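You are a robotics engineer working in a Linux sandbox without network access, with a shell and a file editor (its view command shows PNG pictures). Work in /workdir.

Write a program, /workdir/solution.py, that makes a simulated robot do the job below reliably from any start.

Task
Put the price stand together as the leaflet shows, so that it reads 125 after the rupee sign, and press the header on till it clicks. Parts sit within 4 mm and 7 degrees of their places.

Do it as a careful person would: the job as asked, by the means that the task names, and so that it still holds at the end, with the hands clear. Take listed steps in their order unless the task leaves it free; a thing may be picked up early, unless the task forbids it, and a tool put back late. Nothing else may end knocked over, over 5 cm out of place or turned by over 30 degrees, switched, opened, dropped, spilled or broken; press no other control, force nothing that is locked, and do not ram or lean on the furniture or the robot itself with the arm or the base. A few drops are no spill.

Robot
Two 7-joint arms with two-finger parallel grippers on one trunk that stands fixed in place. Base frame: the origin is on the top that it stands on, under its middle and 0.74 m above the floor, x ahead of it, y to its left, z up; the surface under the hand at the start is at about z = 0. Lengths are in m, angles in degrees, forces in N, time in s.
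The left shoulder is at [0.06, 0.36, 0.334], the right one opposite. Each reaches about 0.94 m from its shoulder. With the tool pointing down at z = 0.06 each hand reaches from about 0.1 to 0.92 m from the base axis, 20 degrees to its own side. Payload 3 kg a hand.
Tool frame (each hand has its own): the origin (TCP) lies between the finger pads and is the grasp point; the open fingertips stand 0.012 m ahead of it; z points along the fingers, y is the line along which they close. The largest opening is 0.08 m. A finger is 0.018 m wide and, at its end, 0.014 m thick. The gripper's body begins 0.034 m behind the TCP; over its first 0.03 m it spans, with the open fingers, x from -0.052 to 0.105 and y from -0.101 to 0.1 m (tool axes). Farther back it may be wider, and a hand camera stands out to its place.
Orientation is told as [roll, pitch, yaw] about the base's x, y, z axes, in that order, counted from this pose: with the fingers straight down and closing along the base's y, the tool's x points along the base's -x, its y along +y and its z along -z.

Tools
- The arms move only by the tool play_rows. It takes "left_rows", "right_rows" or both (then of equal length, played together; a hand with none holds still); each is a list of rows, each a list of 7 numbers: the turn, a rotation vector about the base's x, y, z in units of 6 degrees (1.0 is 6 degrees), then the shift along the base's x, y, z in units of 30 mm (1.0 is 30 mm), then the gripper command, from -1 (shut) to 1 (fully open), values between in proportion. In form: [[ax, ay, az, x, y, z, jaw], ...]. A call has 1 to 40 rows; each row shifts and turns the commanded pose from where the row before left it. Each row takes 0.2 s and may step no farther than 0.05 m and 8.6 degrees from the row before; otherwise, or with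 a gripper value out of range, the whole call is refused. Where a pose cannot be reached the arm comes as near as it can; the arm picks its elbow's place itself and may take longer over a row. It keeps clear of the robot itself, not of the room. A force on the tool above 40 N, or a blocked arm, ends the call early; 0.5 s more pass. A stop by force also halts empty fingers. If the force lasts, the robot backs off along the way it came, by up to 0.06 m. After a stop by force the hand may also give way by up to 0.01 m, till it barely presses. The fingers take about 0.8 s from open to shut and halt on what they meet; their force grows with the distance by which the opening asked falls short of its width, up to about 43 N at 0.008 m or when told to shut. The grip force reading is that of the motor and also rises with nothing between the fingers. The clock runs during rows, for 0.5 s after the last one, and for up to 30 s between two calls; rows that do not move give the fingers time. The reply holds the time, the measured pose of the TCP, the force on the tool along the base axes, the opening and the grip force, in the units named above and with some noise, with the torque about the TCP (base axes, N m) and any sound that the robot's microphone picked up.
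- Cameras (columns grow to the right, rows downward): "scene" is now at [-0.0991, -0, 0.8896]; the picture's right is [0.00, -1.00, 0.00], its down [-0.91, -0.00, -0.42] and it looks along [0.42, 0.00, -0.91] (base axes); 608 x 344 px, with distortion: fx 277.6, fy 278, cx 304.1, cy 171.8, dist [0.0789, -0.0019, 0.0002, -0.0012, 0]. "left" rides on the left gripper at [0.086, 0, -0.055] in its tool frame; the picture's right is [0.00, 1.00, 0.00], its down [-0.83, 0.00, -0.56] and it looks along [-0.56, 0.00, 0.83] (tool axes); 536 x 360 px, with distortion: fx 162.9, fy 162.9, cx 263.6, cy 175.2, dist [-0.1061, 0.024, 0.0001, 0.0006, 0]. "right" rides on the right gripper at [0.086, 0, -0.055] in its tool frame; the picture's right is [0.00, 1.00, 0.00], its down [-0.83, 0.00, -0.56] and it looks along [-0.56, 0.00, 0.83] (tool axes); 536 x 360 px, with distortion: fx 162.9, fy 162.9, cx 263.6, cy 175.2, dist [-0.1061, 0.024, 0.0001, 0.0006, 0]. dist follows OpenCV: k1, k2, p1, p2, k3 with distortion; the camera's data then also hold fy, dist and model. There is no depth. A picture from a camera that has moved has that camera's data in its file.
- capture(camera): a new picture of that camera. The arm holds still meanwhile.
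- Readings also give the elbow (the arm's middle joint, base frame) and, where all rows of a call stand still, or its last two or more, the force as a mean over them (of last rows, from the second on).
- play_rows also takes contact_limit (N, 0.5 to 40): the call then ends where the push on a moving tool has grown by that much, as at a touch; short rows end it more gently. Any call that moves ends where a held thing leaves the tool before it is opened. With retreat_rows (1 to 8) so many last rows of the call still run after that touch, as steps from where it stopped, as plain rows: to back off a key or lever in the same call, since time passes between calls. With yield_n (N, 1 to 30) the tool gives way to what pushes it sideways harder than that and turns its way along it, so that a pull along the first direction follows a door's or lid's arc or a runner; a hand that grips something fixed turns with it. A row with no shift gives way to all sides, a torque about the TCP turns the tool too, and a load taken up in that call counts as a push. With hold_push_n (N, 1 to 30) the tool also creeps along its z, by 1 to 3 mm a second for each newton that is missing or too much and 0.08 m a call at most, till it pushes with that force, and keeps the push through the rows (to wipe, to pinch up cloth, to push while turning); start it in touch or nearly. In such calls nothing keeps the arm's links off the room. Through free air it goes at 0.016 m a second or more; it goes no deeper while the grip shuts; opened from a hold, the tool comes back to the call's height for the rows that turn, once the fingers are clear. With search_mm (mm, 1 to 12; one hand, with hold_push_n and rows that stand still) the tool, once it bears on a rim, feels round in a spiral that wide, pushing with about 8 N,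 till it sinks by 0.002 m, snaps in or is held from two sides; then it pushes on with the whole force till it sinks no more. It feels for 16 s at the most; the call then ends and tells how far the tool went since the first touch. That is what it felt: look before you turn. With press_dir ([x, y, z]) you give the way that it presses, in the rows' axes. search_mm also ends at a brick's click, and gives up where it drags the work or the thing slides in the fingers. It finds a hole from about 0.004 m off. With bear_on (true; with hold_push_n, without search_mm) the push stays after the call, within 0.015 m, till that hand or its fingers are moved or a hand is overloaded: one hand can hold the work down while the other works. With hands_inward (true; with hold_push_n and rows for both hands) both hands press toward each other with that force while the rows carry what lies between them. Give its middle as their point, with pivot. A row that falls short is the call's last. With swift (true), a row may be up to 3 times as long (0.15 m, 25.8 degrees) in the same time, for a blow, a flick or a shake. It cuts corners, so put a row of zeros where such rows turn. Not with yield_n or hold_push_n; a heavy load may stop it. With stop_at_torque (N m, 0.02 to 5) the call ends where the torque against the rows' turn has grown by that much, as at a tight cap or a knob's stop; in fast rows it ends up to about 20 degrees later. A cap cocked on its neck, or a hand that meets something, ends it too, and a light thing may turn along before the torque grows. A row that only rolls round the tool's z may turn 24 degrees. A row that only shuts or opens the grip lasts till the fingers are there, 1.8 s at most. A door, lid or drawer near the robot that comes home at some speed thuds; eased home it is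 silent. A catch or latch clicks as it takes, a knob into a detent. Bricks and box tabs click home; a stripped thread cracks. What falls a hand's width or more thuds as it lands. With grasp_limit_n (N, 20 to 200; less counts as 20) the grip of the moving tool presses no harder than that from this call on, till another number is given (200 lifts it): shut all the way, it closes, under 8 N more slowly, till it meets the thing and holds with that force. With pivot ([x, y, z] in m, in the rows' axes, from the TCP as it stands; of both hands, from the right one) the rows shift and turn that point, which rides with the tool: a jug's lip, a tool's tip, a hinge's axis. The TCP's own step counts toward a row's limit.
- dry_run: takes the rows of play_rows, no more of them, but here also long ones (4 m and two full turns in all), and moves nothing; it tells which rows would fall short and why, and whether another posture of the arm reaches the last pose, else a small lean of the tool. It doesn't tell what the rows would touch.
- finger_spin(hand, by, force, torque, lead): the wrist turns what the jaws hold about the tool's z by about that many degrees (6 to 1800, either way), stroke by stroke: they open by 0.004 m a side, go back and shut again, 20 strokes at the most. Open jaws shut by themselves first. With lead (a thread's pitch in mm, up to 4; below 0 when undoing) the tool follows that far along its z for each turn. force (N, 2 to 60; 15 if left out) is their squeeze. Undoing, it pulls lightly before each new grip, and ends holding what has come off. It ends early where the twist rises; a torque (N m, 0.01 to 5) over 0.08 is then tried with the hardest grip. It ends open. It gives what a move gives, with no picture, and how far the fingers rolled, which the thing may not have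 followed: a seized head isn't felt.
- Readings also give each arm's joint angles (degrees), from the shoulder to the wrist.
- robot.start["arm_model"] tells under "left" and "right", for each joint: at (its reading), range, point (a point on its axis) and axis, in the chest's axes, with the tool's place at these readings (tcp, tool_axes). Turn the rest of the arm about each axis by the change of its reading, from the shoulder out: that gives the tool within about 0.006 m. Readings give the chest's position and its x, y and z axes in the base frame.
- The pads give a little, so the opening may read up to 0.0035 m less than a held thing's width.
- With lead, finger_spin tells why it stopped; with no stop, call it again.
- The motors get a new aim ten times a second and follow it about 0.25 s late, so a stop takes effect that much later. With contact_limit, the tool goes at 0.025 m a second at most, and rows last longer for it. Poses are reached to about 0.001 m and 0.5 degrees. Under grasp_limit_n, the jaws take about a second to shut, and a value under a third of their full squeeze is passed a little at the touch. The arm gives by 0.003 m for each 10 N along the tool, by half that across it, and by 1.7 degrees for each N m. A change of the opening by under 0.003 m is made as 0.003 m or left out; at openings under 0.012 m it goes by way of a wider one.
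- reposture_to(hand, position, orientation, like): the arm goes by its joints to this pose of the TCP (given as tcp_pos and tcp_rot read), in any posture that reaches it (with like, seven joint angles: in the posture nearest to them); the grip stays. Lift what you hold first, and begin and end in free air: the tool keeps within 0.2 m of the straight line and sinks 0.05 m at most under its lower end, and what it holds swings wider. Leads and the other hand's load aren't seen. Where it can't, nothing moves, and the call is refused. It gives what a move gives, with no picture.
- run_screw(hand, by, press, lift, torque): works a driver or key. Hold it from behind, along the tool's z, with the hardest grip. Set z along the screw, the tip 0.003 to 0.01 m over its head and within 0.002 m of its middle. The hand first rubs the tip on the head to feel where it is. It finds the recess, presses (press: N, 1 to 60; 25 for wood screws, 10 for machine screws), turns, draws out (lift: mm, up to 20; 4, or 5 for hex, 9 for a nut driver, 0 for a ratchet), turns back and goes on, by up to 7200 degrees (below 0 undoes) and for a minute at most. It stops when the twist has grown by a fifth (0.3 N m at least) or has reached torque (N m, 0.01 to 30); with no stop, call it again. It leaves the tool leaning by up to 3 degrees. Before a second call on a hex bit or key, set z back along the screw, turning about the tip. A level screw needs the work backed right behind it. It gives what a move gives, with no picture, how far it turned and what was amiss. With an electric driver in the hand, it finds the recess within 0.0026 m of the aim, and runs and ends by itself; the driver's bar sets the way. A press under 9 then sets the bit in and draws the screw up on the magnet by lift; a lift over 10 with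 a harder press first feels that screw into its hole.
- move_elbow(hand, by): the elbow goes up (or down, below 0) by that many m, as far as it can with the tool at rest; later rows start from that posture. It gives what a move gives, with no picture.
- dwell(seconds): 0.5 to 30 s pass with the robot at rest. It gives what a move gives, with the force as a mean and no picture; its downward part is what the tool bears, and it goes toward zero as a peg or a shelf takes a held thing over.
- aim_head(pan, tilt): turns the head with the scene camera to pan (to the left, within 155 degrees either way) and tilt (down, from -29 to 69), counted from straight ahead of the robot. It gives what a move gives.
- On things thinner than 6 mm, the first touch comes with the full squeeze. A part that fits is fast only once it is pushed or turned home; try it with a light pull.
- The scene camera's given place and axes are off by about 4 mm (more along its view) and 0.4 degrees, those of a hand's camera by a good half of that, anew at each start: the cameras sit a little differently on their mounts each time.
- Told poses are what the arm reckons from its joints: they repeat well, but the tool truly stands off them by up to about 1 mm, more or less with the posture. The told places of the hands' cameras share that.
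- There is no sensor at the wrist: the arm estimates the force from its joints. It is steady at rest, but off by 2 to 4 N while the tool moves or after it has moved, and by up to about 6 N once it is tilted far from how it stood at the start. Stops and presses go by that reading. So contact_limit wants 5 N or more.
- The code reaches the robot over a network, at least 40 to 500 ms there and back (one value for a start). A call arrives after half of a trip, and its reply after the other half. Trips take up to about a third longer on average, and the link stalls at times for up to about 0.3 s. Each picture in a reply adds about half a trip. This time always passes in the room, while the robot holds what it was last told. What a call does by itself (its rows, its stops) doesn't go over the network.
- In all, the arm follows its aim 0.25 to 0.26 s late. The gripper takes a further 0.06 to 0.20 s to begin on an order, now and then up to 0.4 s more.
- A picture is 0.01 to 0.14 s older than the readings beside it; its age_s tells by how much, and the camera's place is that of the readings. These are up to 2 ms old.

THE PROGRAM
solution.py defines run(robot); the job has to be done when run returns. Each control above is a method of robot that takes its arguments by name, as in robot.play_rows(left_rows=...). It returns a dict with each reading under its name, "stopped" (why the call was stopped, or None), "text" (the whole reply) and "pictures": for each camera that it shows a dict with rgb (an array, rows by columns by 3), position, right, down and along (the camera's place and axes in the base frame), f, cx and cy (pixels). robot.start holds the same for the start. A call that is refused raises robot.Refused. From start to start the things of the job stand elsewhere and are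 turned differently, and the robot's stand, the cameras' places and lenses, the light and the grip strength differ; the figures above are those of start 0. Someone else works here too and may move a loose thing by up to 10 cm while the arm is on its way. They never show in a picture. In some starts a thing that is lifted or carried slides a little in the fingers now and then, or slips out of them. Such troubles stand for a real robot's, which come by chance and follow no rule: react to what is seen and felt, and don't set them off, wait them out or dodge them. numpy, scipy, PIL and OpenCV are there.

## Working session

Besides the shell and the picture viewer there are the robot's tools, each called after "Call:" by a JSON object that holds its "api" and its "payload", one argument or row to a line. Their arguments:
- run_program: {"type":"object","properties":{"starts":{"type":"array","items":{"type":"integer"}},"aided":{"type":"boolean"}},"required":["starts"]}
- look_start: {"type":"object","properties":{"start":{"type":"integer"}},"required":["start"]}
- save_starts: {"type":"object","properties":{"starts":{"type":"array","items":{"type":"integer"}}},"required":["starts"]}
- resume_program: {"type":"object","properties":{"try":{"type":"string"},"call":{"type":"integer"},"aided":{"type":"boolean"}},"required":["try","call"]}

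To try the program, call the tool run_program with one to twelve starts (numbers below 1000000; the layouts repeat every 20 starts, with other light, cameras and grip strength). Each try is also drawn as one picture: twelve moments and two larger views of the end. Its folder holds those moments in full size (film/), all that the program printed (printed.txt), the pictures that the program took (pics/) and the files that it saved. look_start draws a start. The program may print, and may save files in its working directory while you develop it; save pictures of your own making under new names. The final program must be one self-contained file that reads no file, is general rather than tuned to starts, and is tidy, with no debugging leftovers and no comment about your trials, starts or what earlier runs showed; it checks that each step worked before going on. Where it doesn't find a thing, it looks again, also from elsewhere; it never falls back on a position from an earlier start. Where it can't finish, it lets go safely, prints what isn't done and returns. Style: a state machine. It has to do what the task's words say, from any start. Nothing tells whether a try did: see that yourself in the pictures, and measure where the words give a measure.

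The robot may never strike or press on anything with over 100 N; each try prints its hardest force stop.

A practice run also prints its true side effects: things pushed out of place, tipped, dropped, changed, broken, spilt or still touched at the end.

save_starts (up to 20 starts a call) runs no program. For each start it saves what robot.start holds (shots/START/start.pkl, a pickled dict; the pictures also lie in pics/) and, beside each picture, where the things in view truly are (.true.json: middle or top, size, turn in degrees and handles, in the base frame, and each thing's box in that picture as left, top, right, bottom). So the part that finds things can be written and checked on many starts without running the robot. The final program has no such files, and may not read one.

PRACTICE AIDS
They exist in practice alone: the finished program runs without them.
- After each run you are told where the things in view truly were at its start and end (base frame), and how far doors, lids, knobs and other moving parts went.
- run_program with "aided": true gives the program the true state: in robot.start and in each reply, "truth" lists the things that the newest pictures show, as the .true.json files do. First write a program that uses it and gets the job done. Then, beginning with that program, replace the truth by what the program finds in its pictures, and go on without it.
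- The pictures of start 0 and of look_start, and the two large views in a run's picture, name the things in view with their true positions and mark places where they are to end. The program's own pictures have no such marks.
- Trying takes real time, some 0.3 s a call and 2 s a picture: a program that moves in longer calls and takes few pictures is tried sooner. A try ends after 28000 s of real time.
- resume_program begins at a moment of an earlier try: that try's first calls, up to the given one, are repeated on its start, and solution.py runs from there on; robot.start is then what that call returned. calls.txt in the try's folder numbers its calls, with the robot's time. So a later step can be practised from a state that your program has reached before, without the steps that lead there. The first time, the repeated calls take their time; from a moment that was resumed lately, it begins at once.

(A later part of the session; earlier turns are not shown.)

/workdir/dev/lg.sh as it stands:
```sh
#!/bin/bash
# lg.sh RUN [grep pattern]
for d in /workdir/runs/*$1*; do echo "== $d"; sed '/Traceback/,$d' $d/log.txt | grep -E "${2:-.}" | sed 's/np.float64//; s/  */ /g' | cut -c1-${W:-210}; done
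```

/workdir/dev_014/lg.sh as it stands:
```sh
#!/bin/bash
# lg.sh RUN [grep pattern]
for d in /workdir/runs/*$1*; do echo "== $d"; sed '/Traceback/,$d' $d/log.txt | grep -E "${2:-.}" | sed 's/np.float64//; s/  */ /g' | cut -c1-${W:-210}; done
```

```bash
cd /workdir && cp -r dev dev_015 && W=230 dev/lg.sh 015_start79 | head -150
```

```text
== /workdir/runs/015_start79
 0 0.0 BEGIN ['stem'] l 
 6 12.7 SURVEY ['stem'] l 
 14 22.5 trial foot 0.24 [-16. -1.2 -0. ]
 14 22.5 trial foot 0.60 [319.5 331.2 -0.4]
 14 22.5 trial tile holder 0.57 [251.3 255.5 0.2]
 14 22.5 trial tile holder 0.50 [341.2 261.4 0.1]
 14 22.5 track True 4 foot s0.98 T[-0.6 -0.2 0.1]/-0.5/t0 ; tile h s0.95 T[-1.4 0.6 -1. ]/-0.1/t0
 14 22.5 trial parts holder 0.66 [365.5 277.9 -0.2]
 14 22.5 CHOOSE ['stem'] l 
 14 22.5 READ_TILES ['stem'] l 
 19 32.9 track True 2 tile h s0.86 T[-1.1 0.5 -0.5]/-0.2/t0 ; stem s0.35 [0. 0. 0. 0. 0. 0.] T[-0.7 1.6 -0.6]/-0.7/t0
 19 32.9 sign 5 [0.58 0.94]
 19 32.9 sign rupee [0.54 0.89]
 19 32.9 sign 7 [0.6 0.97]
 19 32.9 sign 2 [0.61 0.97]
 19 32.9 sign 3 [0.65 0.97]
 19 32.9 sign 1 [0.51 0.97]
 20 35.4 CHOOSE ['stem'] l 
 20 35.4 ARRANGE ['stem'] l 
 20 35.4 outlook [0.67 0.12 6. 0.77 0.05 0.57 0.08]
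 21 35.4 plan l foot c0.0 o0 y-90 l0 0>0
 23 47.1 track True 1 foot s0.92 T[-0.9 -0.1 -0.6]/-0.6/t0 ; stem s0.00 [0. 0. 0. 0. 0. 0.] T[-0.7 1.6 -0.6]/-0.7/t0
 27 50.8 track True 3 foot s0.98 T[-0.3 -0.9 -0.4]/-0.6/t0 ; stem s0.00 [0. 0. 0. 0. 0. 0.] T[-0.7 1.6 -0.6]/-0.7/t0
 27 50.8 seen take_hold foot 0.98 z 0.0
 28 52.5 grip 0.054 0.0541 F [ 1.4 1.4 -0.7]
 30 55.5 home_in True [ 0.39 -0.06 0.44 -0.06 -0.02 -0.04] F [-1.2 0.3 0.9]
 31 57.3 grip 0 0.0339 F [2.8 2.5 5.9]
 33 60.8 grip 0.05 0.0499 F [1.5 1.1 0. ]
 34 62.4 slide foot [ -8. -14. 0.] True [ -7. -12. 0.]
 34 62.4 SURVEY ['stem'] l 
 43 76.0 track True 4 foot s0.98 T[-1. -0.1 -0.4]/0.5/t0 ; parts s0.98 ; stem s0.77 [ 0. 0.1 0. -0. -0.1 0.2] T[-1.1 0.5 -0.5]/-0.3/t0
 43 76.0 CHOOSE ['stem'] l 
 43 76.0 ARRANGE ['stem'] l 
 43 76.0 outlook [0.74 0.13 6. 0.61 0.04 0.07 0.09]
 44 76.0 plan l foot c0.0 o0 y-90 l0 0>0
 46 86.2 track True 1 foot s0.92 T[-1.1 0.4 -0.5]/0.4/t0 ; stem s0.00 [ 0. 0.1 0. -0. -0.1 0.2] T[-1.1 0.5 -0.5]/-0.3/t0
 50 89.8 track True 3 foot s0.98 T[-0.5 -0.7 -0.4]/0.4/t0 ; stem s0.00 [ 0. 0.1 0. -0. -0.1 0.2] T[-1.1 0.5 -0.5]/-0.3/t0
 50 89.8 seen take_hold foot 0.98 z 0.0
 51 91.6 grip 0.054 0.0541 F [ 0.6 0.9 -0.7]
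 55 96.5 home_in True [-0.54 -0.05 -0.29 0.08 0.26 0.06] F [-0.1 2.6 0.8]
 56 97.6 grip 0 0.0339 F [ 2.2 1.8 -0.9]
 58 100.9 grip 0.05 0.0499 F [1.8 1.7 0.2]
 59 102.4 slide foot [ -0. -16. 0.] True [ -7. -20. 0.]
 59 102.4 SURVEY ['stem'] l 
 68 115.8 track True 4 foot s0.88 T[-0.5 0.7 -0.3]/-0.5/t0 ; parts s0.96 ; stem s0.73 [-0. 0.1 -0. -0. -0.1 0. ] T[-1.1 0.6 -0.5]/-0.4/t0
 68 115.8 CHOOSE ['stem'] l 
 68 115.8 ARRANGE ['stem'] l 
 68 115.8 outlook [0.73 0.12 1.44 0.55 0.04 0.06 0.08]
 68 115.8 CHOOSE ['stem'] l 
 68 115.8 SWAP_ARMS ['stem'] l 
 75 135.6 SURVEY ['stem'] r 
 83 145.6 track True 4 foot s0.98 T[0.4 0.3 0.2]/-0.4/t0 ; parts s0.97 T[-0.4 -0.8 -8.4]/-0.5/t0 ; stem s0.71 [ 0.2 -0. 0. -0. 0.3 0. ] T[ 0.2 -0.2 -0.8]/-0.4/t0
 83 145.6 CHOOSE ['stem'] r 
 84 145.6 plan r stem c0.6 o0 y90 l0 90>90
 84 145.6 PICK ['stem'] r 
 86 148.5 track True 1 parts s0.90 T[-0.6 -0.9 -8.4]/-0.6/t0 ; stem s0.47 [ 0.5 -0.3 -0. 0. 0.4 -0.1] T[ 0.3 -0.5 -1. ]/-0.7/t0
 90 152.0 track True 3 parts s0.93 T[-0.7 -1.5 -8.5]/-0.5/t0 ; stem s0.76 [-0. -0.2 0.1 0.1 0.2 0. ] T[-0.4 -1.2 -0.9]/-0.5/t0
 90 152.0 seen take_hold stem 0.79 z 6.0
 91 154.0 grip 0.04 0.04 F [0.7 0.6 1. ]
 92 156.1 home_in True [-0.15 0.52 0.42 0.17 -0.07 -0.11] F [1.4 0.7 1.7]
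 93 157.4 grip 0 0.0198 F [1.2 0.4 1.4]
 94 159.3 CARRY ['stem'] r h=16.8 F=[-0.3 0.7 -0.5] w=19.8 
 97 163.9 track True 1 foot s0.92 T[ 0.2 0.1 -0. ]/-0.4/t0 ; stem s0.81 [-0. -0.2 0.1 -0.1 0.1 -0. ] T[-0.2 0.2 -0.3]/-0.3/t0
 97 163.9 ALIGN ['stem'] r h=210.9 F=[ 2. 1.2 -1. ] w=19.8 
 99 166.0 track True 2 foot s0.96 T[ 0.3 -0.3 -0.1]/-0.4/t0 ; stem s0.86 [-0. -0.2 0. -0.1 -0.1 -0. ] T[-0.8 -0.6 -0.1]/-0.3/t0
101 167.6 track True 3 foot s0.98 T[ 0.2 -0.3 -0.1]/-0.5/t0 ; stem s0.86 [-0.1 -0.2 0. -0. 0. -0. ] T[-0.5 -0.7 0.1]/-0.3/t0
104 170.6 track True 4 foot s0.99 T[ 0.2 -0.4 -0.1]/-0.5/t0 ; stem s0.85 [-0.1 -0.1 -0. -0. -0.1 -0. ] T[-0.7 -0.6 -0.2]/-0.3/t0
104 170.6 INSERT ['stem'] r h=39.1 F=[-0.8 0.2 1.3] w=19.8 D [ 0.8 0.4 -0.1] mount [-0.92 1.34 2.97 -0.03 -0. -0.02]
111 177.8 home_in True [ 0.01 -0.35 0.31 -0.02 -0.06 0.18] F [0.7 1. 0.2]
112 182.9 pushed 6 h=-0.19 over mouth -31.99 F [ 1.2 -0.1 0.8]
112 182.9 PRESS ['stem'] r h=-0.2 F=[ 1.2 -0.1 0.8] w=19.8 
113 185.2 pushed 20 h=-0.29 over mouth -32.09 F [1.2 0. 1.1]
113 185.2 RELEASE ['stem'] r h=-0.3 F=[1.2 0. 1.1] w=19.8 
114 186.3 grip 0.036 0.0358 F [1.2 0.2 0.5]
115 187.8 CHECK ['stem'] r h=39.7 F=[2.4 1.6 0.1] w=35.8 
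119 190.8 track True 2 foot s0.97 T[ 0.1 -0.4 -0.2]/-0.5/t0 ; stem s0.80 [ 0. 0.2 -0.1 0.2 0.3 0.9] T[-0.6 -0.5 -0.6]/0.4/t0
119 190.8 track True 2 foot s0.96 T[ 0. -0.4 -0.2]/-0.5/t0 ; stem s0.80 [ 0.1 0.2 -0.1 0.2 0.3 0.9] T[-0.6 -0.5 -0.6]/0.4/t0
119 190.8 seen check stem 0.80 z 14.2
119 190.8 CHOOSE ['frame'] r 
121 193.8 plan r frame c0.1 o0 y90 l0 0>0
121 193.8 PICK ['frame'] r 
123 196.9 track True 1 parts s0.95 T[-0.5 -0.1 -8.3]/-0.6/t0 ; frame s0.86 [-0.2 -0.1 0. 0. 0.1 0.1] T[ 0. -0.2 -0.3]/-0.4/t0
127 200.6 track True 3 parts s0.98 T[-0.4 -0.5 -8.2]/-0.6/t0 ; frame s0.94 [-0.2 -0.1 -0. -0. -0. -0. ] T[ 0.2 -0.5 -0.4]/-0.6/t0
127 200.6 seen take_hold frame 0.94 z 18.0
128 202.8 grip 0.034 0.0339 F [ 0.4 0.8 -0.8]
130 206.0 home_in True [ 0.33 0.48 0.18 0.18 0.14 -0.04] F [0.7 0.4 1.2]
131 207.2 grip 0 0.0141 F [0.8 0.2 1.4]
132 208.9 CARRY ['frame'] r h=-37.1 F=[ 0.6 0.3 -1.2] w=14.1 
133 210.3 !! play_rows {} STOP stopped in row 4 (right hand): the held thing left the tool; the commanded pose is now the measured one
133 210.3 LOST ['frame'] r h=74.5 F=[ 1.5 -0.4 -0.1] w=0.0 
134 211.6 grip 0.03 0.0301 F [ 1.3 -0.2 0.2]
135 213.1 SURVEY ['frame'] r 
144 225.3 track True 4 foot s0.95 T[ 0.3 0.5 -0. ]/-0.5/t0 ; parts s0.95 T[-0.1 -0.5 -8.2]/-0.5/t0 ; frame s0.34 [-0.9 0.1 -0.1 0. -0.1 -0.1] T[ 0.6 -20.5 -10.3]/0.5/t18 ; stem s0.78 [ 0.1 -0. -0.2 -0.2 0.3 -0.1] T[-0.3 0.6 -0.4]/
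144 225.3 CHOOSE ['frame'] r 
145 225.3 plan r frame c0.1 o0 y90 l0 0>0
145 225.3 PICK ['frame'] r 
147 229.2 track True 1 parts s0.96 T[-0.5 -0.1 -8.5]/-0.6/t0 ; frame s0.74 [-0.3 -0. 0. -0. 0.1 -0.7] T[ 0.9 -20.1 -10.5]/-0.3/t18
151 232.7 track True 3 parts s0.97 T[-0.3 -0.1 -8.3]/-0.5/t0 ; frame s0.33 [-0.1 0.2 -0.1 -0.1 0. -1.3] T[ 1.4 -19.7 -10.6]/-0.8/t18
151 232.7 seen take_hold frame 0.21 z 18.0
151 232.7 SURVEY ['frame'] r 
160 246.6 track True 4 foot s0.94 T[0.5 0.1 0.1]/-0.4/t0 ; parts s0.94 T[-0.2 -0.9 -8.1]/-0.6/t0 ; frame s0.36 [-1.1 -0.6 0. 0. -0.7 -1. ] T[ -0.2 -21.7 -10. ]/-0.5/t18 ; stem s0.78 [ 0.1 0. -0.2 -0.3 0.2 0.9] T[-0.2 0.2 -0.3]/0.4
160 246.6 CHOOSE ['frame'] r 
161 246.6 plan r frame c0.1 o0 y90 l0 0>0
161 246.6 PICK ['frame'] r 
163 250.4 track True 1 parts s0.93 T[-0.2 0. -8.6]/-0.4/t0 ; frame s0.66 [-0.3 0. 0. -0. 0.1 -0.8] T[ 1.2 -19.8 -10.6]/-0.2/t18
167 253.9 track True 3 parts s0.94 T[-0.2 -0.1 -8.5]/-0.5/t0 ; frame s0.33 [-0.7 0. -0.2 -0.1 0.3 -0.9] T[ 1. -19.9 -10.8]/-0.4/t18
167 253.9 seen take_hold frame 0.22 z 18.0
167 253.9 SURVEY ['frame'] r 
176 267.8 track True 4 foot s0.94 T[0.2 0.2 0.1]/-0.5/t0 ; parts s0.95 T[-0.4 -0.6 -8.4]/-0.5/t0 ; frame s0.36 [-2. -0.3 -0.1 0. -0.5 -2.1] T[ -1.1 -21.2 -10.4]/-1.6/t18 ; stem s0.78 [ 0. -0.1 -0.2 -0.2 0.3 -0.3] T[-0.5 0.2 -0.4]/
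176 267.8 CHOOSE ['frame'] r 
177 267.8 plan r frame c0.1 o0 y90 l0 0>0
177 267.8 PICK ['frame'] r 
179 271.8 track True 1 parts s0.95 T[-0.1 -0.2 -8.3]/-0.5/t0 ; frame s0.66 [-0.1 0. 0. -0. -0.1 -1. ] T[ 1.3 -20. -10.3]/-0.5/t18
183 275.3 track True 3 parts s0.96 T[-0.2 -0.3 -8.3]/-0.5/t0 ; frame s0.32 [ 0.2 0.1 -0. -0.1 -0.2 -1.2] T[ 1.6 -20. -10.4]/-0.8/t18
183 275.3 seen take_hold frame 0.20 z 18.0
183 275.3 SURVEY ['frame'] r 
192 289.4 track True 4 foot s0.93 T[ 0.6 0.2 -0. ]/-0.5/t0 ; parts s0.95 T[ 0.1 -0.8 -8.1]/-0.5/t0 ; frame s0.38 [-1.4 -0.7 0. 0. -0.5 -1.2] T[ -0. -21.7 -9.9]/-0.7/t18 ; stem s0.78 [ 0.1 -0. -0.2 -0.2 0.2 -0.5] T[-0.1 0.3 -0.4]/-
192 289.4 CHOOSE ['frame'] r 
193 289.4 plan r frame c0.1 o0 y90 l0 0>0
193 289.4 PICK ['frame'] r 
195 293.1 track True 1 parts s0.94 T[ 0.2 -0.2 -8.5]/-0.5/t0 ; frame s0.71 [-0.4 -0. 0. -0. 0.1 -0.7] T[ 1.5 -20.2 -10.5]/-0.2/t18
199 296.6 track True 3 parts s0.96 T[-0.2 -0.3 -8.4]/-0.6/t0 ; frame s0.35 [-0.6 0.2 -0.1 -0.1 0.4 -1. ] T[ 1.1 -20.1 -10.6]/-0.5/t18
199 296.6 seen take_hold frame 0.22 z 18.0
199 296.6 SURVEY ['frame'] r 
208 310.8 track True 4 foot s0.95 T[0.9 0.3 0.1]/-0.6/t0 ; parts s0.95 T[ 0.6 -0.6 -8.2]/-0.5/t0 ; frame s0.33 [-1.3 0.5 -0.1 -0. 0. -0.7] T[ 0.9 -20.2 -10.2]/-0.2/t18 ; stem s0.78 [ 0.1 -0.2 -0.2 -0.4 0.1 -0.7] T[ 0.1 0.3 -0.3]/-
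208 310.8 CHOOSE ['frame'] r 
209 310.8 plan r frame c0.1 o0 y90 l0 0>0
209 310.8 PICK ['frame'] r 
211 314.6 track True 1 parts s0.95 T[ 0.2 0. -8.3]/-0.7/t0 ; frame s0.62 [-0.5 -0. 0. -0. 0.3 -1. ] T[ 1.6 -20.1 -10.3]/-0.7/t18
215 318.2 track True 3 parts s0.95 T[ 0.2 -0.1 -8.2]/-0.6/t0 ; frame s0.28 [-0.2 0.3 -0.1 -0.1 0.5 -1.2] T[ 2. -19.7 -10.4]/-0.8/t18
215 318.2 seen take_hold frame 0.19 z 18.0
215 318.2 SURVEY ['frame'] r 
224 332.3 track True 4 foot s0.94 T[1.1 0.4 0.3]/-0.6/t0 ; parts s0.93 T[ 0.9 -0.5 -7.5]/-0.6/t0 ; frame s0.34 [-1.5 -0.5 0.1 0. -0.4 -1.5] T[ 0.8 -21.3 -9.3]/-1.1/t18 ; stem s0.78 [ 0.1 -0. -0.2 -0.3 0.1 -0.5] T[ 0.3 0.5 -0.1]/-1
224 332.3 CHOOSE ['frame'] r 
225 332.3 plan r frame c0.1 o0 y90 l0 0>0
225 332.3 PICK ['frame'] r 
227 336.2 track True 1 parts s0.91 T[ 0.3 -0. -8.6]/-0.6/t0 ; frame s0.66 [-0.3 0. 0. -0. 0.1 -0.8] T[ 1.7 -20. -10.6]/-0.4/t18
231 339.7 track True 3 parts s0.95 T[ 0. -0.4 -8.4]/-0.6/t0 ; frame s0.30 [-0.6 0.1 -0.1 -0.1 0.2 -0.8] T[ 1.2 -20.3 -10.5]/-0.3/t18
231 339.7 seen take_hold frame 0.19 z 18.0
231 339.7 SURVEY ['frame'] r 
240 353.8 track True 4 foot s0.93 T[1.1 0.3 0.1]/-0.6/t0 ; parts s0.94 T[ 0.9 -0.7 -7.6]/-0.6/t0 ; frame s0.32 [-1.2 -0.4 0. 0. -0.7 -1.1] T[ 0.8 -21.3 -9.4]/-0.7/t18 ; stem s0.73 [ 0. 0. -0.2 -0.1 0.2 0.8] T[ 0.3 0.4 -0.3]/0.2/t0
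240 353.8 CHOOSE ['frame'] r 
241 353.8 plan r frame c0.1 o0 y90 l0 0>0
241 353.8 PICK ['frame'] r 
243 357.9 track True 1 parts s0.94 T[ 0.3 -0.1 -8.6]/-0.5/t0 ; frame s0.69 [-0.3 0. 0. -0. 0.1 -0.7] T[ 1.7 -20. -10.6]/-0.2/t18
247 361.4 track True 3 parts s0.95 T[ 0.1 -0.4 -8.3]/-0.6/t0 ; frame s0.37 [-0.4 0.2 -0.1 -0.1 0.2 -0.7] T[ 1.5 -20.1 -10.5]/-0.3/t18
247 361.4 seen take_hold frame 0.25 z 18.0
247 361.4 SURVEY ['frame'] r 
256 375.3 track True 4 foot s0.94 T[1.1 0.2 0.1]/-0.5/t0 ; parts s0.95 T[ 0.8 -0.6 -7.9]/-0.6/t0 ; frame s0.28 [-1.5 -0.2 0. 0. -0.8 -1.9] T[ 0.3 -21.2 -9.7]/-1.5/t18 ; stem s0.81 [ 0. -0.1 -0.2 -0.3 0.1 -0.1] T[ 0.3 0.3 -0.3]/-0.
```

View /workdir/runs/015_start79/film.png

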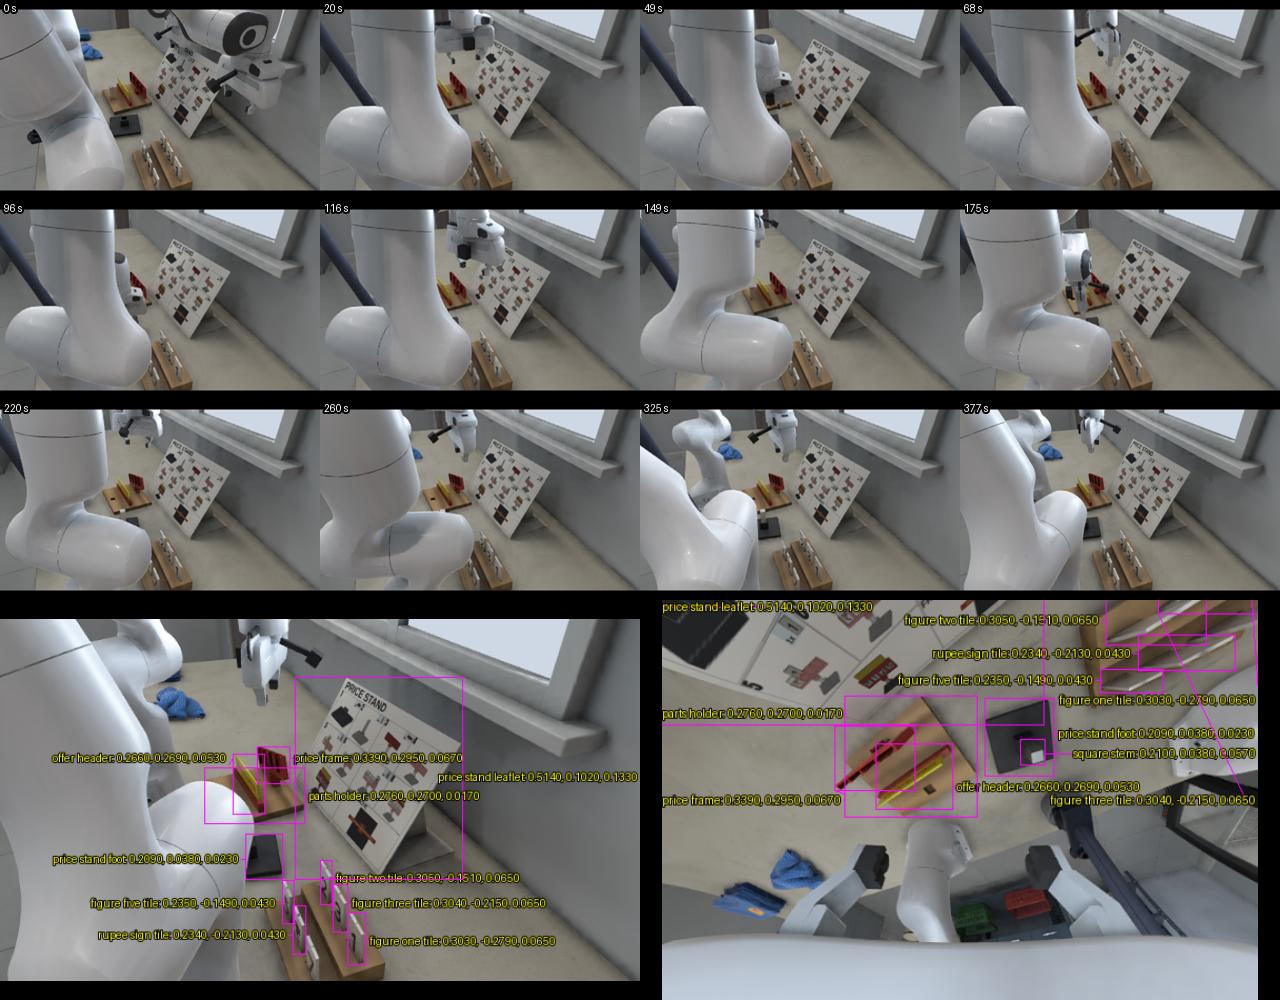

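```bash
cd /workdir && W=200 dev/lg.sh 015_ 'SLIDE|LOST|!!|slide|BACK_OFF|GIVE|MAKE_ROOM|END|REFUSED|SWAP' | grep -v 'heard: snap'
```

```text
== /workdir/runs/015_start62
 33 67.6 slide foot [21. 36. 0.] True [15. 25. 0.]
 56 106.6 slide foot [ 8. -14. 0.] True [16. 22. 0.]
 65 120.3 SWAP_ARMS ['stem'] l 
 94 150.3 MAKE_ROOM ['stem'] r 
108 176.6 slide parts holder [42. 0. 0.] True [42. -0. 0.]
190 291.7 SWAP_ARMS ['rupee'] r 
353 524.2 SWAP_ARMS ['header'] l 
407 609.0 END cpu 618
== /workdir/runs/015_start68
 36 80.5 slide foot [ 0. 42. 0.] True [ 0. 39. 0.]
 45 96.4 SWAP_ARMS ['stem'] l 
230 365.1 SWAP_ARMS ['rupee'] r 
310 482.4 SLIDE rupee [-0.7 0.2 1.8 -0.1 -0.3 0. ] T[-0.2 -0.2 -0.4]/-0.1/t0
355 550.4 SLIDE 1 [0. 0. 4. 0. 0. 0.] T[-0.6 -1. -0.8]/-0.4/t2
436 666.5 SLIDE 2 [0. 0. 6. 0. 0. 0.] T[-1.3 -1.4 -1.8]/0.4/t3
478 729.6 SLIDE 5 [-0.6 -0. 2.4 0. -0.1 -0. ] T[-0.3 -2.2 0.2]/0.2/t1
493 756.6 SWAP_ARMS ['header'] l 
550 854.0 END cpu 842
== /workdir/runs/015_start69
 20 41.0 SWAP_ARMS ['stem'] l 
200 324.2 SLIDE 2 [ 0. -0. 6. 0. 0. 0.] T[-0.6 -0.1 -0.1]/0.3/t2
284 459.5 END cpu 437
== /workdir/runs/015_start70
 20 35.7 SWAP_ARMS ['stem'] l 
 41 63.9 MAKE_ROOM ['stem'] r 
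 80 89.1 slide parts holder [ 25. -15. 0.] True [ 25. -14. 0.]
271 292.9 SWAP_ARMS ['frame'] r 
398 469.3 SWAP_ARMS ['2'] l 
532 637.6 SLIDE header [16.4 -0.2 23.8 0.2 14.1 0.1] T[ 0.2 0.5 -26.9]/-0.1/t0
534 639.5 SLIDE header [ 8.2 1.1 -12.7 -0.7 2.9 -0.3] T[ -1.5 -3.8 -13.4]/0.2/t13
537 642.8 SLIDE header [-8.3 0.1 7.5 -0.1 -4.9 -0.2] T[ 2.3 4.3 -15.9]/-0.2/t14
540 645.7 SLIDE header [ 6.4 0.2 -6.2 -0.1 4.6 -0.2] T[ 0. -1.4 -10.4]/-0.6/t8
542 647.5 SLIDE header [-9.9 -0. 1.7 0. -7.7 -0.3] T[ 3. 4.2 -9. ]/-0.1/t12
545 650.8 SLIDE header [ 7.4 0.1 7.5 -0.2 8.1 -0.2] T[ 1. 0.3 -12.7]/0.4/t2
548 654.3 SLIDE header [ 5.3 0.1 1. -0. 4.6 -0.2] T[ 0.2 0.6 -15. ]/0.4/t9
550 656.2 SLIDE header [-11.6 0.1 -1.4 -0. -9.9 -0.2] T[ 2.2 3.5 -8.2]/-0.4/t14
553 660.1 SLIDE header [ 3.5 0.1 8.2 -0.1 4.2 -0.2] T[ 1. 1. -12.4]/-0.2/t1
556 663.1 SLIDE header [ 2.2 0.2 3.8 -0.2 1.6 -0.1] T[ 1.5 1.9 -13. ]/-0.6/t4
561 668.1 SLIDE header [ 5.9 0.2 4.5 -0.2 6.5 -0.1] T[ 0.7 0.4 -9.9]/-0.5/t1
564 671.1 SLIDE header [ 6.6 -0.1 3.7 0.1 6.5 -0. ] T[ -0.3 0.7 -14.4]/-0.2/t8
566 672.9 SLIDE header [-10.4 0.2 -3.2 -0.1 -9.4 -0.2] T[ 2.5 3.5 -7.1]/-0.4/t12
569 676.1 SLIDE header [ 8. 0. 7.1 -0.1 8.6 -0.1] T[ 0.6 0.3 -11.6]/-0.5/t1
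572 679.2 SLIDE header [ 5.5 0.1 -1.2 -0. 4.6 -0.1] T[ 0.5 -0.3 -10.7]/-0.3/t8
574 680.9 SLIDE header [ 9.4 0.2 6.8 -0.1 8.7 -0.2] T[ 0.3 -0.4 -20.2]/-0.6/t11
577 684.2 SLIDE header [-16. 0.6 -5.2 -0.4 -14.5 -0.4] T[ 2.2 4. -7.8]/-0.3/t18
580 687.0 SLIDE header [ 2.9 -0.2 2.9 0.2 3.3 -0.1] T[ 0.8 1.8 -9.4]/-0.3/t4
585 692.0 SLIDE header [ 6.1 -0.1 5.1 0. 6.8 -0.1] T[ 0.9 1. -9.8]/-0.3/t1
590 696.8 SLIDE header [ 0.9 -0.1 3.2 0. 1.9 -0. ] T[ 1. 2.3 -6.1]/-0.5/t1
593 699.7 SLIDE header [ 6.3 -0. 4.5 -0. 7. -0. ] T[ 0.9 0.6 -8.3]/-0.5/t1
598 704.7 SLIDE header [ 1.2 -0.1 3.5 0. 2. 0. ] T[ 1.4 3. -6.7]/-0.2/t1
601 707.6 SLIDE header [ 5.6 0. 3.9 0. 6.1 -0.1] T[ 1. 1.5 -7.7]/-0.2/t0
609 715.9 SLIDE header [ 4.7 -0.1 4.5 0. 5.6 0. ] T[ 1.3 1.5 -6.9]/0.2/t1
614 720.7 SLIDE header [ 0.3 0. 2.1 -0. 1.1 -0. ] T[ 2.2 2.5 -3.8]/-0.2/t1
617 723.6 SLIDE header [ 4.7 -0. 4.5 -0. 5.3 0.1] T[ 1.3 2.1 -7.4]/0.4/t0
625 732.0 SLIDE header [ 5. -0. 3.9 0. 5.7 0. ] T[ 0.8 1.1 -5.5]/-0.4/t0
630 737.0 SLIDE header [ 1.6 0. 3.4 -0. 1.9 0. ] T[ 1.6 2.1 -5.3]/0.3/t1
664 779.3 END cpu 877
== /workdir/runs/015_start72
 20 37.6 SWAP_ARMS ['stem'] l 
132 203.7 SWAP_ARMS ['rupee'] r 
162 256.9 SLIDE rupee [0. 0. 7. 0. 0. 0.] T[0.3 0.4 0.8]/-0.3/t0
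164 258.8 SLIDE rupee [-0.2 -0.4 7.2 0.1 -0. -0.2] T[ 0.2 0.9 -0.3]/-0.2/t0
324 479.1 SLIDE 5 [-0.1 0.2 6.1 -0.1 -0.2 0. ] T[-0.1 0.2 -1. ]/0.3/t1
354 521.4 SWAP_ARMS ['header'] l 
406 609.0 END cpu 601
== /workdir/runs/015_start73
 33 61.2 slide foot [-25. 14. 0.] True [-26. 15. 0.]
 42 75.1 SWAP_ARMS ['stem'] l 
127 192.9 SWAP_ARMS ['rupee'] r 
157 239.2 SLIDE rupee [0. 0. 2.5 0. 0. 0. ] T[-0.5 -0.3 0.1]/0.3/t0
324 435.1 SLIDE 5 [-0. -0. 4.5 0. 0. 0. ] T[-0.8 -1.2 -2.5]/-0.4/t0
342 459.1 SWAP_ARMS ['header'] l 
372 504.0 !! play_rows {} STOP stopped in row 4 (right hand): the held thing left the tool; the commanded pose is now the measured one
372 504.0 LOST ['header'] r h=-23.5 F=[ 0.6 -0.9 -0.8] w=0.0 
397 537.3 SLIDE header [-0. 0. 7.5 0. 0. 0. ] T[-0.6 -0.6 -7.2]/-0.2/t0
404 543.9 SLIDE header [ 0.9 0.3 4.6 -0.2 0. -0.1] T[-0.7 -0.7 -6.1]/-0.2/t0
412 551.6 SLIDE header [ 0.8 0.2 4.3 -0.1 0.1 -0.1] T[-1.2 -1.2 -6. ]/-0.1/t0
438 585.5 END cpu 598
== /workdir/runs/015_start75
 20 34.2 SWAP_ARMS ['stem'] l 
 47 62.9 MAKE_ROOM ['stem'] r 
 64 87.2 slide parts holder [42. 0. 0.] True [42. 0. 0.]
293 312.0 !! play_rows {} STOP stopped in row 4 (right hand): the held thing left the tool; the commanded pose is now the measured one
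293 312.0 LOST ['stem'] r h=46.2 F=[ 0.9 -1.2 -0.5] w=0.0 
353 383.8 SWAP_ARMS ['rupee'] r 
384 431.2 SLIDE rupee [0. 0. 4. 0. 0. 0.] T[0.5 0.5 1.4]/0.2/t0
424 479.6 SLIDE 1 [0. 0. 2.5 0. 0. 0. ] T[0.2 0.3 0.8]/0.2/t1
459 522.6 SLIDE 2 [-0. -0. -2. 0. 0. 0.] T[0.8 0.6 2.2]/-0.3/t2
513 584.8 SLIDE 5 [ 0.7 0.1 4.9 -0.1 -0.2 -0. ] T[0.7 0.1 0.6]/-0.5/t1
640 721.8 SWAP_ARMS ['header'] l 
695 799.2 END cpu 857
== /workdir/runs/015_start76
 39 65.0 slide foot [-29. 0. 0.] True [-1. -0. 0.]
 61 103.9 slide foot [-29. 0. 0.] True [-27. -1. 0.]
 70 117.2 SWAP_ARMS ['stem'] l 
227 300.1 SWAP_ARMS ['rupee'] r 
256 344.8 SLIDE rupee [0. 0. 3.5 0. 0. 0. ] T[-0.3 0.1 0.6]/0.5/t0
290 387.9 SLIDE 1 [0. 0. 2. 0. 0. 0.] T[-0.5 0.2 0.6]/0.5/t1
325 430.3 SLIDE 2 [-0. -0. 4.5 0. 0. 0. ] T[-0.1 -0.6 0.4]/0.2/t1
327 431.6 SLIDE 2 [-0.7 0.2 4.4 -0.1 -0.3 0. ] T[ 0.1 -0.9 -0.2]/-0.2/t1
356 468.9 SLIDE 5 [-0.7 -0. 5. 0. 0. 0. ] T[-0.3 -0.4 -1.3]/0.0/t0
360 471.7 SLIDE 5 [-0.6 0.1 3.4 -0.1 0.2 -0. ] T[-0.2 -0.5 0.7]/-0.4/t1
387 505.2 SWAP_ARMS ['header'] l 
418 552.8 SLIDE header [-0. 0. 6.5 0. 0. 0. ] T[-0.9 -1.5 -6.8]/-0.1/t0
422 555.9 SLIDE header [ 0.9 -0. 4.7 0. 0. -0. ] T[-0.8 -1.6 -6.7]/-0.0/t0
428 561.3 SLIDE header [ 0.7 -0. 4.7 0. 0. -0. ] T[-0.5 -1.6 -6.3]/0.0/t0
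450 591.4 END cpu 613
== /workdir/runs/015_start78
 20 35.3 SWAP_ARMS ['stem'] l 
108 167.3 SWAP_ARMS ['rupee'] r 
129 197.2 MAKE_ROOM ['rupee'] l 
143 220.3 slide tile holder [21. 36. 0.] True [22. 37. 0.]
274 403.0 MAKE_ROOM ['5'] l 
288 423.8 slide tile holder [ 15. -25. 0.] True [37. 12. 0.]
356 512.8 SWAP_ARMS ['header'] l 
410 597.2 END cpu 597
== /workdir/runs/015_start79
 34 62.4 slide foot [ -8. -14. 0.] True [ -7. -12. 0.]
 59 102.4 slide foot [ -0. -16. 0.] True [ -7. -20. 0.]
 68 115.8 SWAP_ARMS ['stem'] l 
133 210.3 !! play_rows {} STOP stopped in row 4 (right hand): the held thing left the tool; the commanded pose is now the measured one
133 210.3 LOST ['frame'] r h=74.5 F=[ 1.5 -0.4 -0.1] w=0.0 
257 375.3 GIVE_UP ['frame'] r 
257 375.3 END cpu 322
```

```bash
cd /workdir && for d in runs/015_*; do echo -n "$d: "; grep INSERT $d/log.txt | sed "s/.*INSERT \['\([a-z0-9]*\)'\].*/\1/" | uniq -c | awk '{printf "%s×%s ", $2,$1}'; echo; done; cat dev/slides.py
```

```text
runs/015_start62: stem×1 frame×1 rupee×1 1×1 2×1 5×1 header×1 
runs/015_start68: stem×6 frame×1 rupee×4 1×4 2×1 5×1 header×1 
runs/015_start69: stem×1 frame×1 rupee×1 1×1 2×1 5×1 header×1 
runs/015_start70: stem×11 frame×1 rupee×1 1×1 2×1 5×3 header×1 
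runs/015_start72: stem×2 frame×1 rupee×4 1×1 2×1 5×2 header×1 
runs/015_start73: stem×1 frame×1 rupee×4 1×1 2×1 5×1 header×1 
runs/015_start75: stem×13 frame×1 rupee×1 1×1 2×1 5×9 header×1 
runs/015_start76: stem×5 frame×1 rupee×1 1×1 2×1 5×1 header×1 
runs/015_start78: stem×1 frame×1 rupee×2 1×1 2×1 5×2 header×1 
runs/015_start79: stem×1 
"""true place of the held part in the hand over each carry"""
import sys,pickle,glob
exec(open('/workdir/dev/p1_geo.py').read()); np.set_printoptions(precision=1,suppress=True,linewidth=200)
for f in sorted(glob.glob(f'/workdir/runs/*{sys.argv[1]}*/rec.pkl')):
    d=pickle.load(open(f,'rb')); seq={}
    for i,(n,kw,r) in enumerate(d['calls']):
        if isinstance(r,dict) and 'left_width' in r: last=r
        if n!='capture' or not r.get('truth'): continue
        s=kw['camera']; r=dict(last,truth=r['truth'])
        if s=='scene' or r[s+'_width']>0.022: continue
        ro,pi,ya=r[s+'_tcp_rot']; T=pose(r[s+'_tcp_pos'],ya,pi,ro)@FINGERS_DOWN; t=r['truth']; t=t['things'] if isinstance(t,dict) else t
        c=min(t,key=lambda x:norm(np.array(x['centre'])-T[:3,3])); seq.setdefault((s[0],c['name']),[]).append((i,carry(inv(T),c['centre'])*1e3,r[s+'_width']))
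    out=[]
    for k,v in seq.items():
        p=np.array([x[1] for x in v]); dev=np.abs(p-p[0]).max(0)
        out.append('%s%s%s'%(k[1].replace('figure ','').replace('price ','')[:6],p[0],'' if dev.max()<1.8 else ' MOVED%s@%d'%(dev,v[np.argmax(np.abs(p-p[0]).max(1)>=1.8)][0])))
    print(f.split('/')[-2],' '.join(out).replace('  ',' '))
```

```bash
cd /workdir && python dev/slides.py 015_; for s in 68 70 75 76 72; do echo $s; grep -E "INSERT \['stem|pushed 6|home_in" runs/015_start$s/log.txt | awk '/INSERT/{f=1} f' | sed 's/  */ /g' | awk '/INSERT/{a=$0; sub(/.*D /,"",a); sub(/mount.*/,"",a); n=1} /home_in/&&n{b=$0; sub(/.*home_in /,"",b); sub(/ F .*/,"",b)} /pushed/&&n{print $1, "D",a,b,$5; n=0}' | head -14; done
```

```text
015_start62 square[ 0.3 -0.7 32. ] frame[ 0.1 0.1 30.6] rupee [-0.1 -0.5 32.4] one ti[ 0.3 -0.2 31.6] two ti[-11.5 -0.2 28.1] five t[ 0.4 -0.2 32.8] offer [ 0.4 0.2 13.7]
015_start68 square[-1.5 -1.2 31.7] frame[-3. -0.3 29.7] rupee [ 0.2 0.4 32.2] one ti[ 1.7 0.2 34. ] two ti[ 2.  0.7 37. ] five t[ 1.7 0.1 30.9] MOVED[0.7 0.7 3.2]@477 offer [-2.1 -0.4 14. ]
015_start69 square[ 4.  0.2 30.1] frame[ 3.7 0.1 28.1] rupee [ 0.7 -0.5 30.9] one ti[ 0.5 0. 31.4] two ti[ 0.1 -0.6 36.9] five t[-7.7 -0.1 30.1] MOVED[0.3 0.7 3.2]@236 offer [ 2.2 -0.2 14.8]
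015_start70 square[ 8. -0.1 30.3] frame[-0.  0.9 28.3] rupee [ 0.1 0.7 30.7] one ti[-1.3 0.1 30.3] two ti[ 0.6 0.5 33.3] five t[ 1.1 0.2 30.9] offer [-13.8  0.4 16.3]
015_start72 square[ 0.2 -1.1 32.8] frame[-0.3 0.8 28.3] rupee [-0.2 0. 39.2] MOVED[1.1 0.7 7.1]@163 one ti[ 0.  0.7 31.3] two ti[-0.6 1. 31.5] five t[ 0.3 0.7 31.7] MOVED[0.6 1.4 4.8]@323 offer [-1.7 0. 14.6]
015_start73 square[ 0.5 -0.1 30. ] frame[-0.5 0.1 28.4] rupee [ 0.6 0.2 33.6] one ti[ 1.1 0.8 30.5] two ti[ 1. -0.4 30.1] five t[ 1.8 -0.3 34.1] offer [-0.6 0. 15.1]
015_start75 square[ 5.3 -0.2 30.7] frame[ 1.1 0.3 28. ] rupee [-0.4 0. 37.6] one ti[-0.4 0.1 34.7] two ti[-0.6 -0.1 31.5] five t[-0.9 -0.3 32.3] MOVED[0.7 1. 5.4]@512 offer [ 1.5 0.3 14.7]
015_start76 square[-1.9 -0.7 31.2] frame[-1.4 -0.1 29.1] rupee [ 0.2 0.3 34.1] one ti[ 0.1 0.5 33.4] two ti[ 0.7 -0.2 35.7] MOVED[0.3 0.7 4.1]@326 five t[-4.1 0. 34.5] MOVED[0.9 0.9 4.8]@359 offer [-1.3 -0.1 16.6]
015_start78 square[ 0.7 -0.5 31.8] frame[ 0.4 -0.2 27.6] rupee [-0.9 -0. 31.6] one ti[-0.1 0.3 31.1] two ti[ 0.3 0. 32.2] five t[-0.5 -0.2 31.2] offer [ 0. -0.4 15.1]
015_start79 square[ 0.6 0.3 30.8]
68
98 D [-1.2 -1.6 0.3]  True [ 0.04 -1.04 1.77 -0.45 -0.09 -0.41] h=29.67
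116 D [-0.6 -1.4 0.5]  True [0.1 0.37 1.36 0.02 0.23 0.09] h=30.26
134 D [-0.8 -1. 0.4]  True [-0.21 -0.28 0.57 0.13 -0.11 0.01] h=29.77
149 D [-1.1 -1.9 0.4]  True [ 0.25 0.15 -0.23 0.09 0.17 -0.02] h=30.77
166 D [-0.9 -2.3 1.7]  True [-0.13 0.06 0.01 -0.21 -0.08 -0.25] h=30.81
187 D [-1.1 -2.1 0.6]  True [ 0.09 0.39 -0.17 0.1 -0.1 -0.09] h=0.54
70
116 D [-0.6 -0.9 0.5]  True [-0.15 -0.14 -0.13 -0.01 0.04 0.29] h=30.17
133 D [-0.5 -1.1 0.7]  True [ 0.22 0. -0.53 -0.02 0.02 -0.22] h=30.18
147 D [-0.5 -1.3 0.4]  True [-0.17 -0.01 0.62 -0.15 -0.04 -0.17] h=30.22
159 D [-1.2 -1.1 0.2]  True [ 0.16 0.01 1.46 -0.11 -0.14 -0.17] h=31.26
174 D [-1. -1.1 0.8]  True [0.09 0.25 0.11 0.28 0.04 0.28] h=30.91
191 D [-1.3 -0.4 0.9]  True [ 0.08 0.05 0.58 0.18 0.05 -0.03] h=30.18
204 D [-0.8 -0.7 -0.1]  True [0.13 0.24 0.38 0.03 0.01 0.05] h=30.48
220 D [-1.4 -1.1 0.9]  True [ 0.03 -0.3 0.84 0.05 0.19 0.01] h=31.54
232 D [-1. -0.5 1.2]  True [-0.14 -0.15 1.43 -0.01 -0.02 0.02] h=29.83
250 D [-1.2 -0.9 0.7]  True [ 0.22 -0.13 0.8 -0.04 -0.03 -0.06] h=31.80
263 D [-1.3 -0.5 0.8]  True [ 0.03 0.12 0.07 0.19 -0.29 -0.02] h=0.57
75
100 D [-2.1 0.8 0.2]  True [ 0.24 0.16 1.45 0.2 0.06 -0.08] h=31.55
120 D [-1.7 1.3 0.4]  True [ 0.06 -0.43 1.02 0.1 -0.07 -0.03] h=31.02
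134 D [-1.5 1.7 0.5]  True [ 0.12 -0.14 1.46 -0.31 0.12 -0.03] h=30.96
145 D [-1.7 0.9 0.7]  True [-0.11 -0.2 0.36 -0.03 -0.18 -0.05] h=31.65
167 D [-1.2 1.3 0.7]  True [-0.14 -0.32 1.41 -0.05 -0.17 -0.09] h=31.20
185 D [-1.6 1.5 1.2]  True [ 0.2 -0.28 1.58 -0.02 -0.15 -0.12] h=31.78
196 D [-2.2 1.4 1.2]  True [-0.2 -0.14 0.11 -0.25 0.05 -0.22] h=30.91
210 D [-1.7 1.6 1.1]  True [-0.26 -0.02 1.49 0.14 0.24 0.07] h=32.89
224 D [-1.9 1.9 1. ]  True [ 0.1 0.17 1.32 -0.19 -0.11 0.11] h=31.52
245 D [-1.6 1.7 1. ]  True [-0.28 -0.34 -0.18 0.17 -0.02 0.13] h=31.82
259 D [-2.2 2. 1.2]  True [ 0.04 0.29 1.3 0.23 -0.06 0.12] h=30.90
278 D [-2.3 1.7 0.8]  True [ 0.1 -0.23 0.24 0.13 0.03 0.15] h=32.94
291 D [-1.7 1.1 1. ]  True [-0.17 -0.17 0.42 0.01 0.14 0.1 ] h=30.61
76
115 D [1.3 0.8 1.1]  True [-0.32 0.18 0.51 0.18 0.19 -0.27] h=30.81
127 D [ 1.2 -0.4 0.8]  True [ 0.15 -0.07 1.53 -0.06 -0.16 -0.34] h=30.53
143 D [1.4 0.4 0.7]  True [-0.3 0.14 1.58 -0.12 -0.2 -0.09] h=30.88
164 D [ 1.2 -0.3 1. ]  True [ 0.34 -0.32 -0.19 0.18 -0.11 0.11] h=30.11
183 D [1.6 0. 1.3]  True [-0.03 0.4 -0.02 0.15 -0.17 -0.1 ] h=0.88
72
70 D [-0.8 -1.9 0. ]  True [0.38 0.14 0.11 0.02 0.03 0.09] h=29.51
89 D [-0.3 -1.1 1. ]  True [ 0.18 -0.34 -0.04 -0.08 -0.06 -0.3 ] h=0.36
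```

```bash
cd /workdir && cat dev/zz.py dev/zh.py dev/replay.py; ls runs/015_start70 runs/015_start70/pics | head -20
```

```text
"""zz.py RUN call [half-size] : zoom on the seat, raw | overlay"""
import sys
a=sys.argv[1:]; sys.argv=sys.argv[:1]
s=open('/workdir/dev/replay.py').read(); exec(s[:s.index("if __name__")])
at=int(a[1]); H=int(a[2]) if len(a)>2 else 36; F=Fake(a[0],at+1); ims=[]; os.chdir('/tmp'); sc=int(500/2/H)
def hook(job,roots):
    if F.i==at:
        rows=[[],[]]
        for v in job.views[-3:]:
            c=v.project(carry(job.seat_pose(),[0,0,job.kind.depth])).round().astype(int)
            im=(np.clip(v.image/1.3,0,1)**0.6*255).astype(np.uint8); im=np.pad(im,((200,200),(200,200),(0,0)))[200+c[1]-H:200+c[1]+H,200+c[0]-H:200+c[0]+H]
            im=cv2.resize(im,None,fx=sc,fy=sc,interpolation=cv2.INTER_CUBIC); rows[0].append(im[::-1,::-1].copy())
            for b in job.scene():
                o=Outline(v,b,job.scene(),1.5); m,cn=o.measure(1.5)
                for q,ac,mm,k in zip((o.pixels-c+H+.5)*sc-.5,o.across,m,cn):
                    cv2.circle(im,(int(q[0]*16),int(q[1]*16)),20,(0,255,0) if k>.04 else (0,0,255),-1,cv2.LINE_AA,4)
                    if k>.04: cv2.line(im,tuple((q*16).astype(int)),tuple(((q+ac*mm*sc)*16).astype(int)),(255,0,0),1,cv2.LINE_AA,4)
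            rows[1].append(np.ascontiguousarray(im[::-1,::-1]))
        ims[:]=rows[0]+rows[1]
_HOOK=hook
try: run(F)
except Done: pass
sheet(ims,len(ims)//2)
"""zh.py RUN calls... : zoom on the held part in the newest view at these calls, raw | overlay"""
import sys
a=sys.argv[1:]; sys.argv=sys.argv[:1]
s=open('/workdir/dev/replay.py').read(); exec(s[:s.index("if __name__")])
at=[int(x) for x in a[1:]]; F=Fake(a[0],max(at)+1); ims=[]; os.chdir('/tmp')
def hook(job,roots):
    if F.i in at:
        v=job.views[-1]; ims.append(overlay(v,job.scene(),job.scene(),4)[:760,4*268-200:4*268+230])
_HOOK=hook
try: run(F)
except Done: pass
sheet(ims,len(ims))
"""replay.py RUN [calls at which to draw the fit ...]: feeds the recorded replies to the present code"""
import sys,os,pickle,glob
src=''.join(open(f'/workdir/dev/{f}.py').read() for f in('p1_geo','p2_arm','p3_model','p4_vision','p5_job','debug'))
open('/tmp/src.py','w').write(src); exec(compile(src,'/tmp/src.py','exec'))
o=open('/workdir/dev/off.py').read(); exec(o[o.index('def overlay'):])
class Done(BaseException): pass
class Fake:
    replay=True
    class Refused(Exception): pass
    def __init__(s,run,stop=1e9):
        f=sorted(glob.glob(f'/workdir/runs/*{run}*/rec.pkl'))[-1]; s.pics=sorted(glob.glob(f[:-7]+'pics/*.png'),key=lambda n:int(os.path.basename(n).split('_')[0])); s.pics=[p for p in s.pics if not os.path.basename(p).startswith('000_')]
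        d=pickle.load(open(f,'rb')); s.start=d['start']; s.calls=d['calls']; s.i=0; s.stop=stop
    def __getattr__(s,name):
        def call(**kw):
            if s.i>=min(len(s.calls),s.stop): raise Done
            j=s.i
            if name=='capture':
                while j<len(s.calls) and s.calls[j][0]!='capture': j+=1
                if j>=len(s.calls): raise Done
            elif s.calls[j][0]!=name:
                if name=='dry_run': return dict(text='every row is in reach')
                while s.calls[j][0]=='dry_run': j+=1
                if s.calls[j][0]!=name: return s.last
            s.i=j+1; r=s.calls[j][2]
            if isinstance(r,str): raise s.Refused(r)
            if name=='capture':
                k=sum(c[0]=='capture' for c in s.calls[:j]); rgb=cv2.imread(s.pics[k])[...,::-1].copy(); cam,p=list(r['pictures'].items())[0]
                assert int(rgb.sum())==p['rgb'],(k,s.pics[k]); r=dict(r,pictures={cam:dict(p,rgb=rgb)})
            if 'left_width' in r: s.last=r
            return r
        return call
if __name__=='__main__':
    at=[int(a) for a in sys.argv[2:]]; F=Fake(sys.argv[1],max(at)+1 if at else 1e9); ims=[]; os.chdir('/tmp')
    def hook(job,roots):
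        if F.i in at: ims.extend(overlay(v,job.scene(),job.scene())[:,270:-270] for v in job.views[-3:])
    _HOOK=hook
    try: run(F)
    except Done: pass
    if ims: sheet(ims,3)
runs/015_start70:
calls.txt
film
film.png
log.txt
pics
printed.txt
rec.pkl
solution.py

runs/015_start70/pics:
000_left.json
000_left.png
000_right.json
000_right.png
000_scene.json
000_scene.png
010_left.json
010_left.png
013_left.json
```

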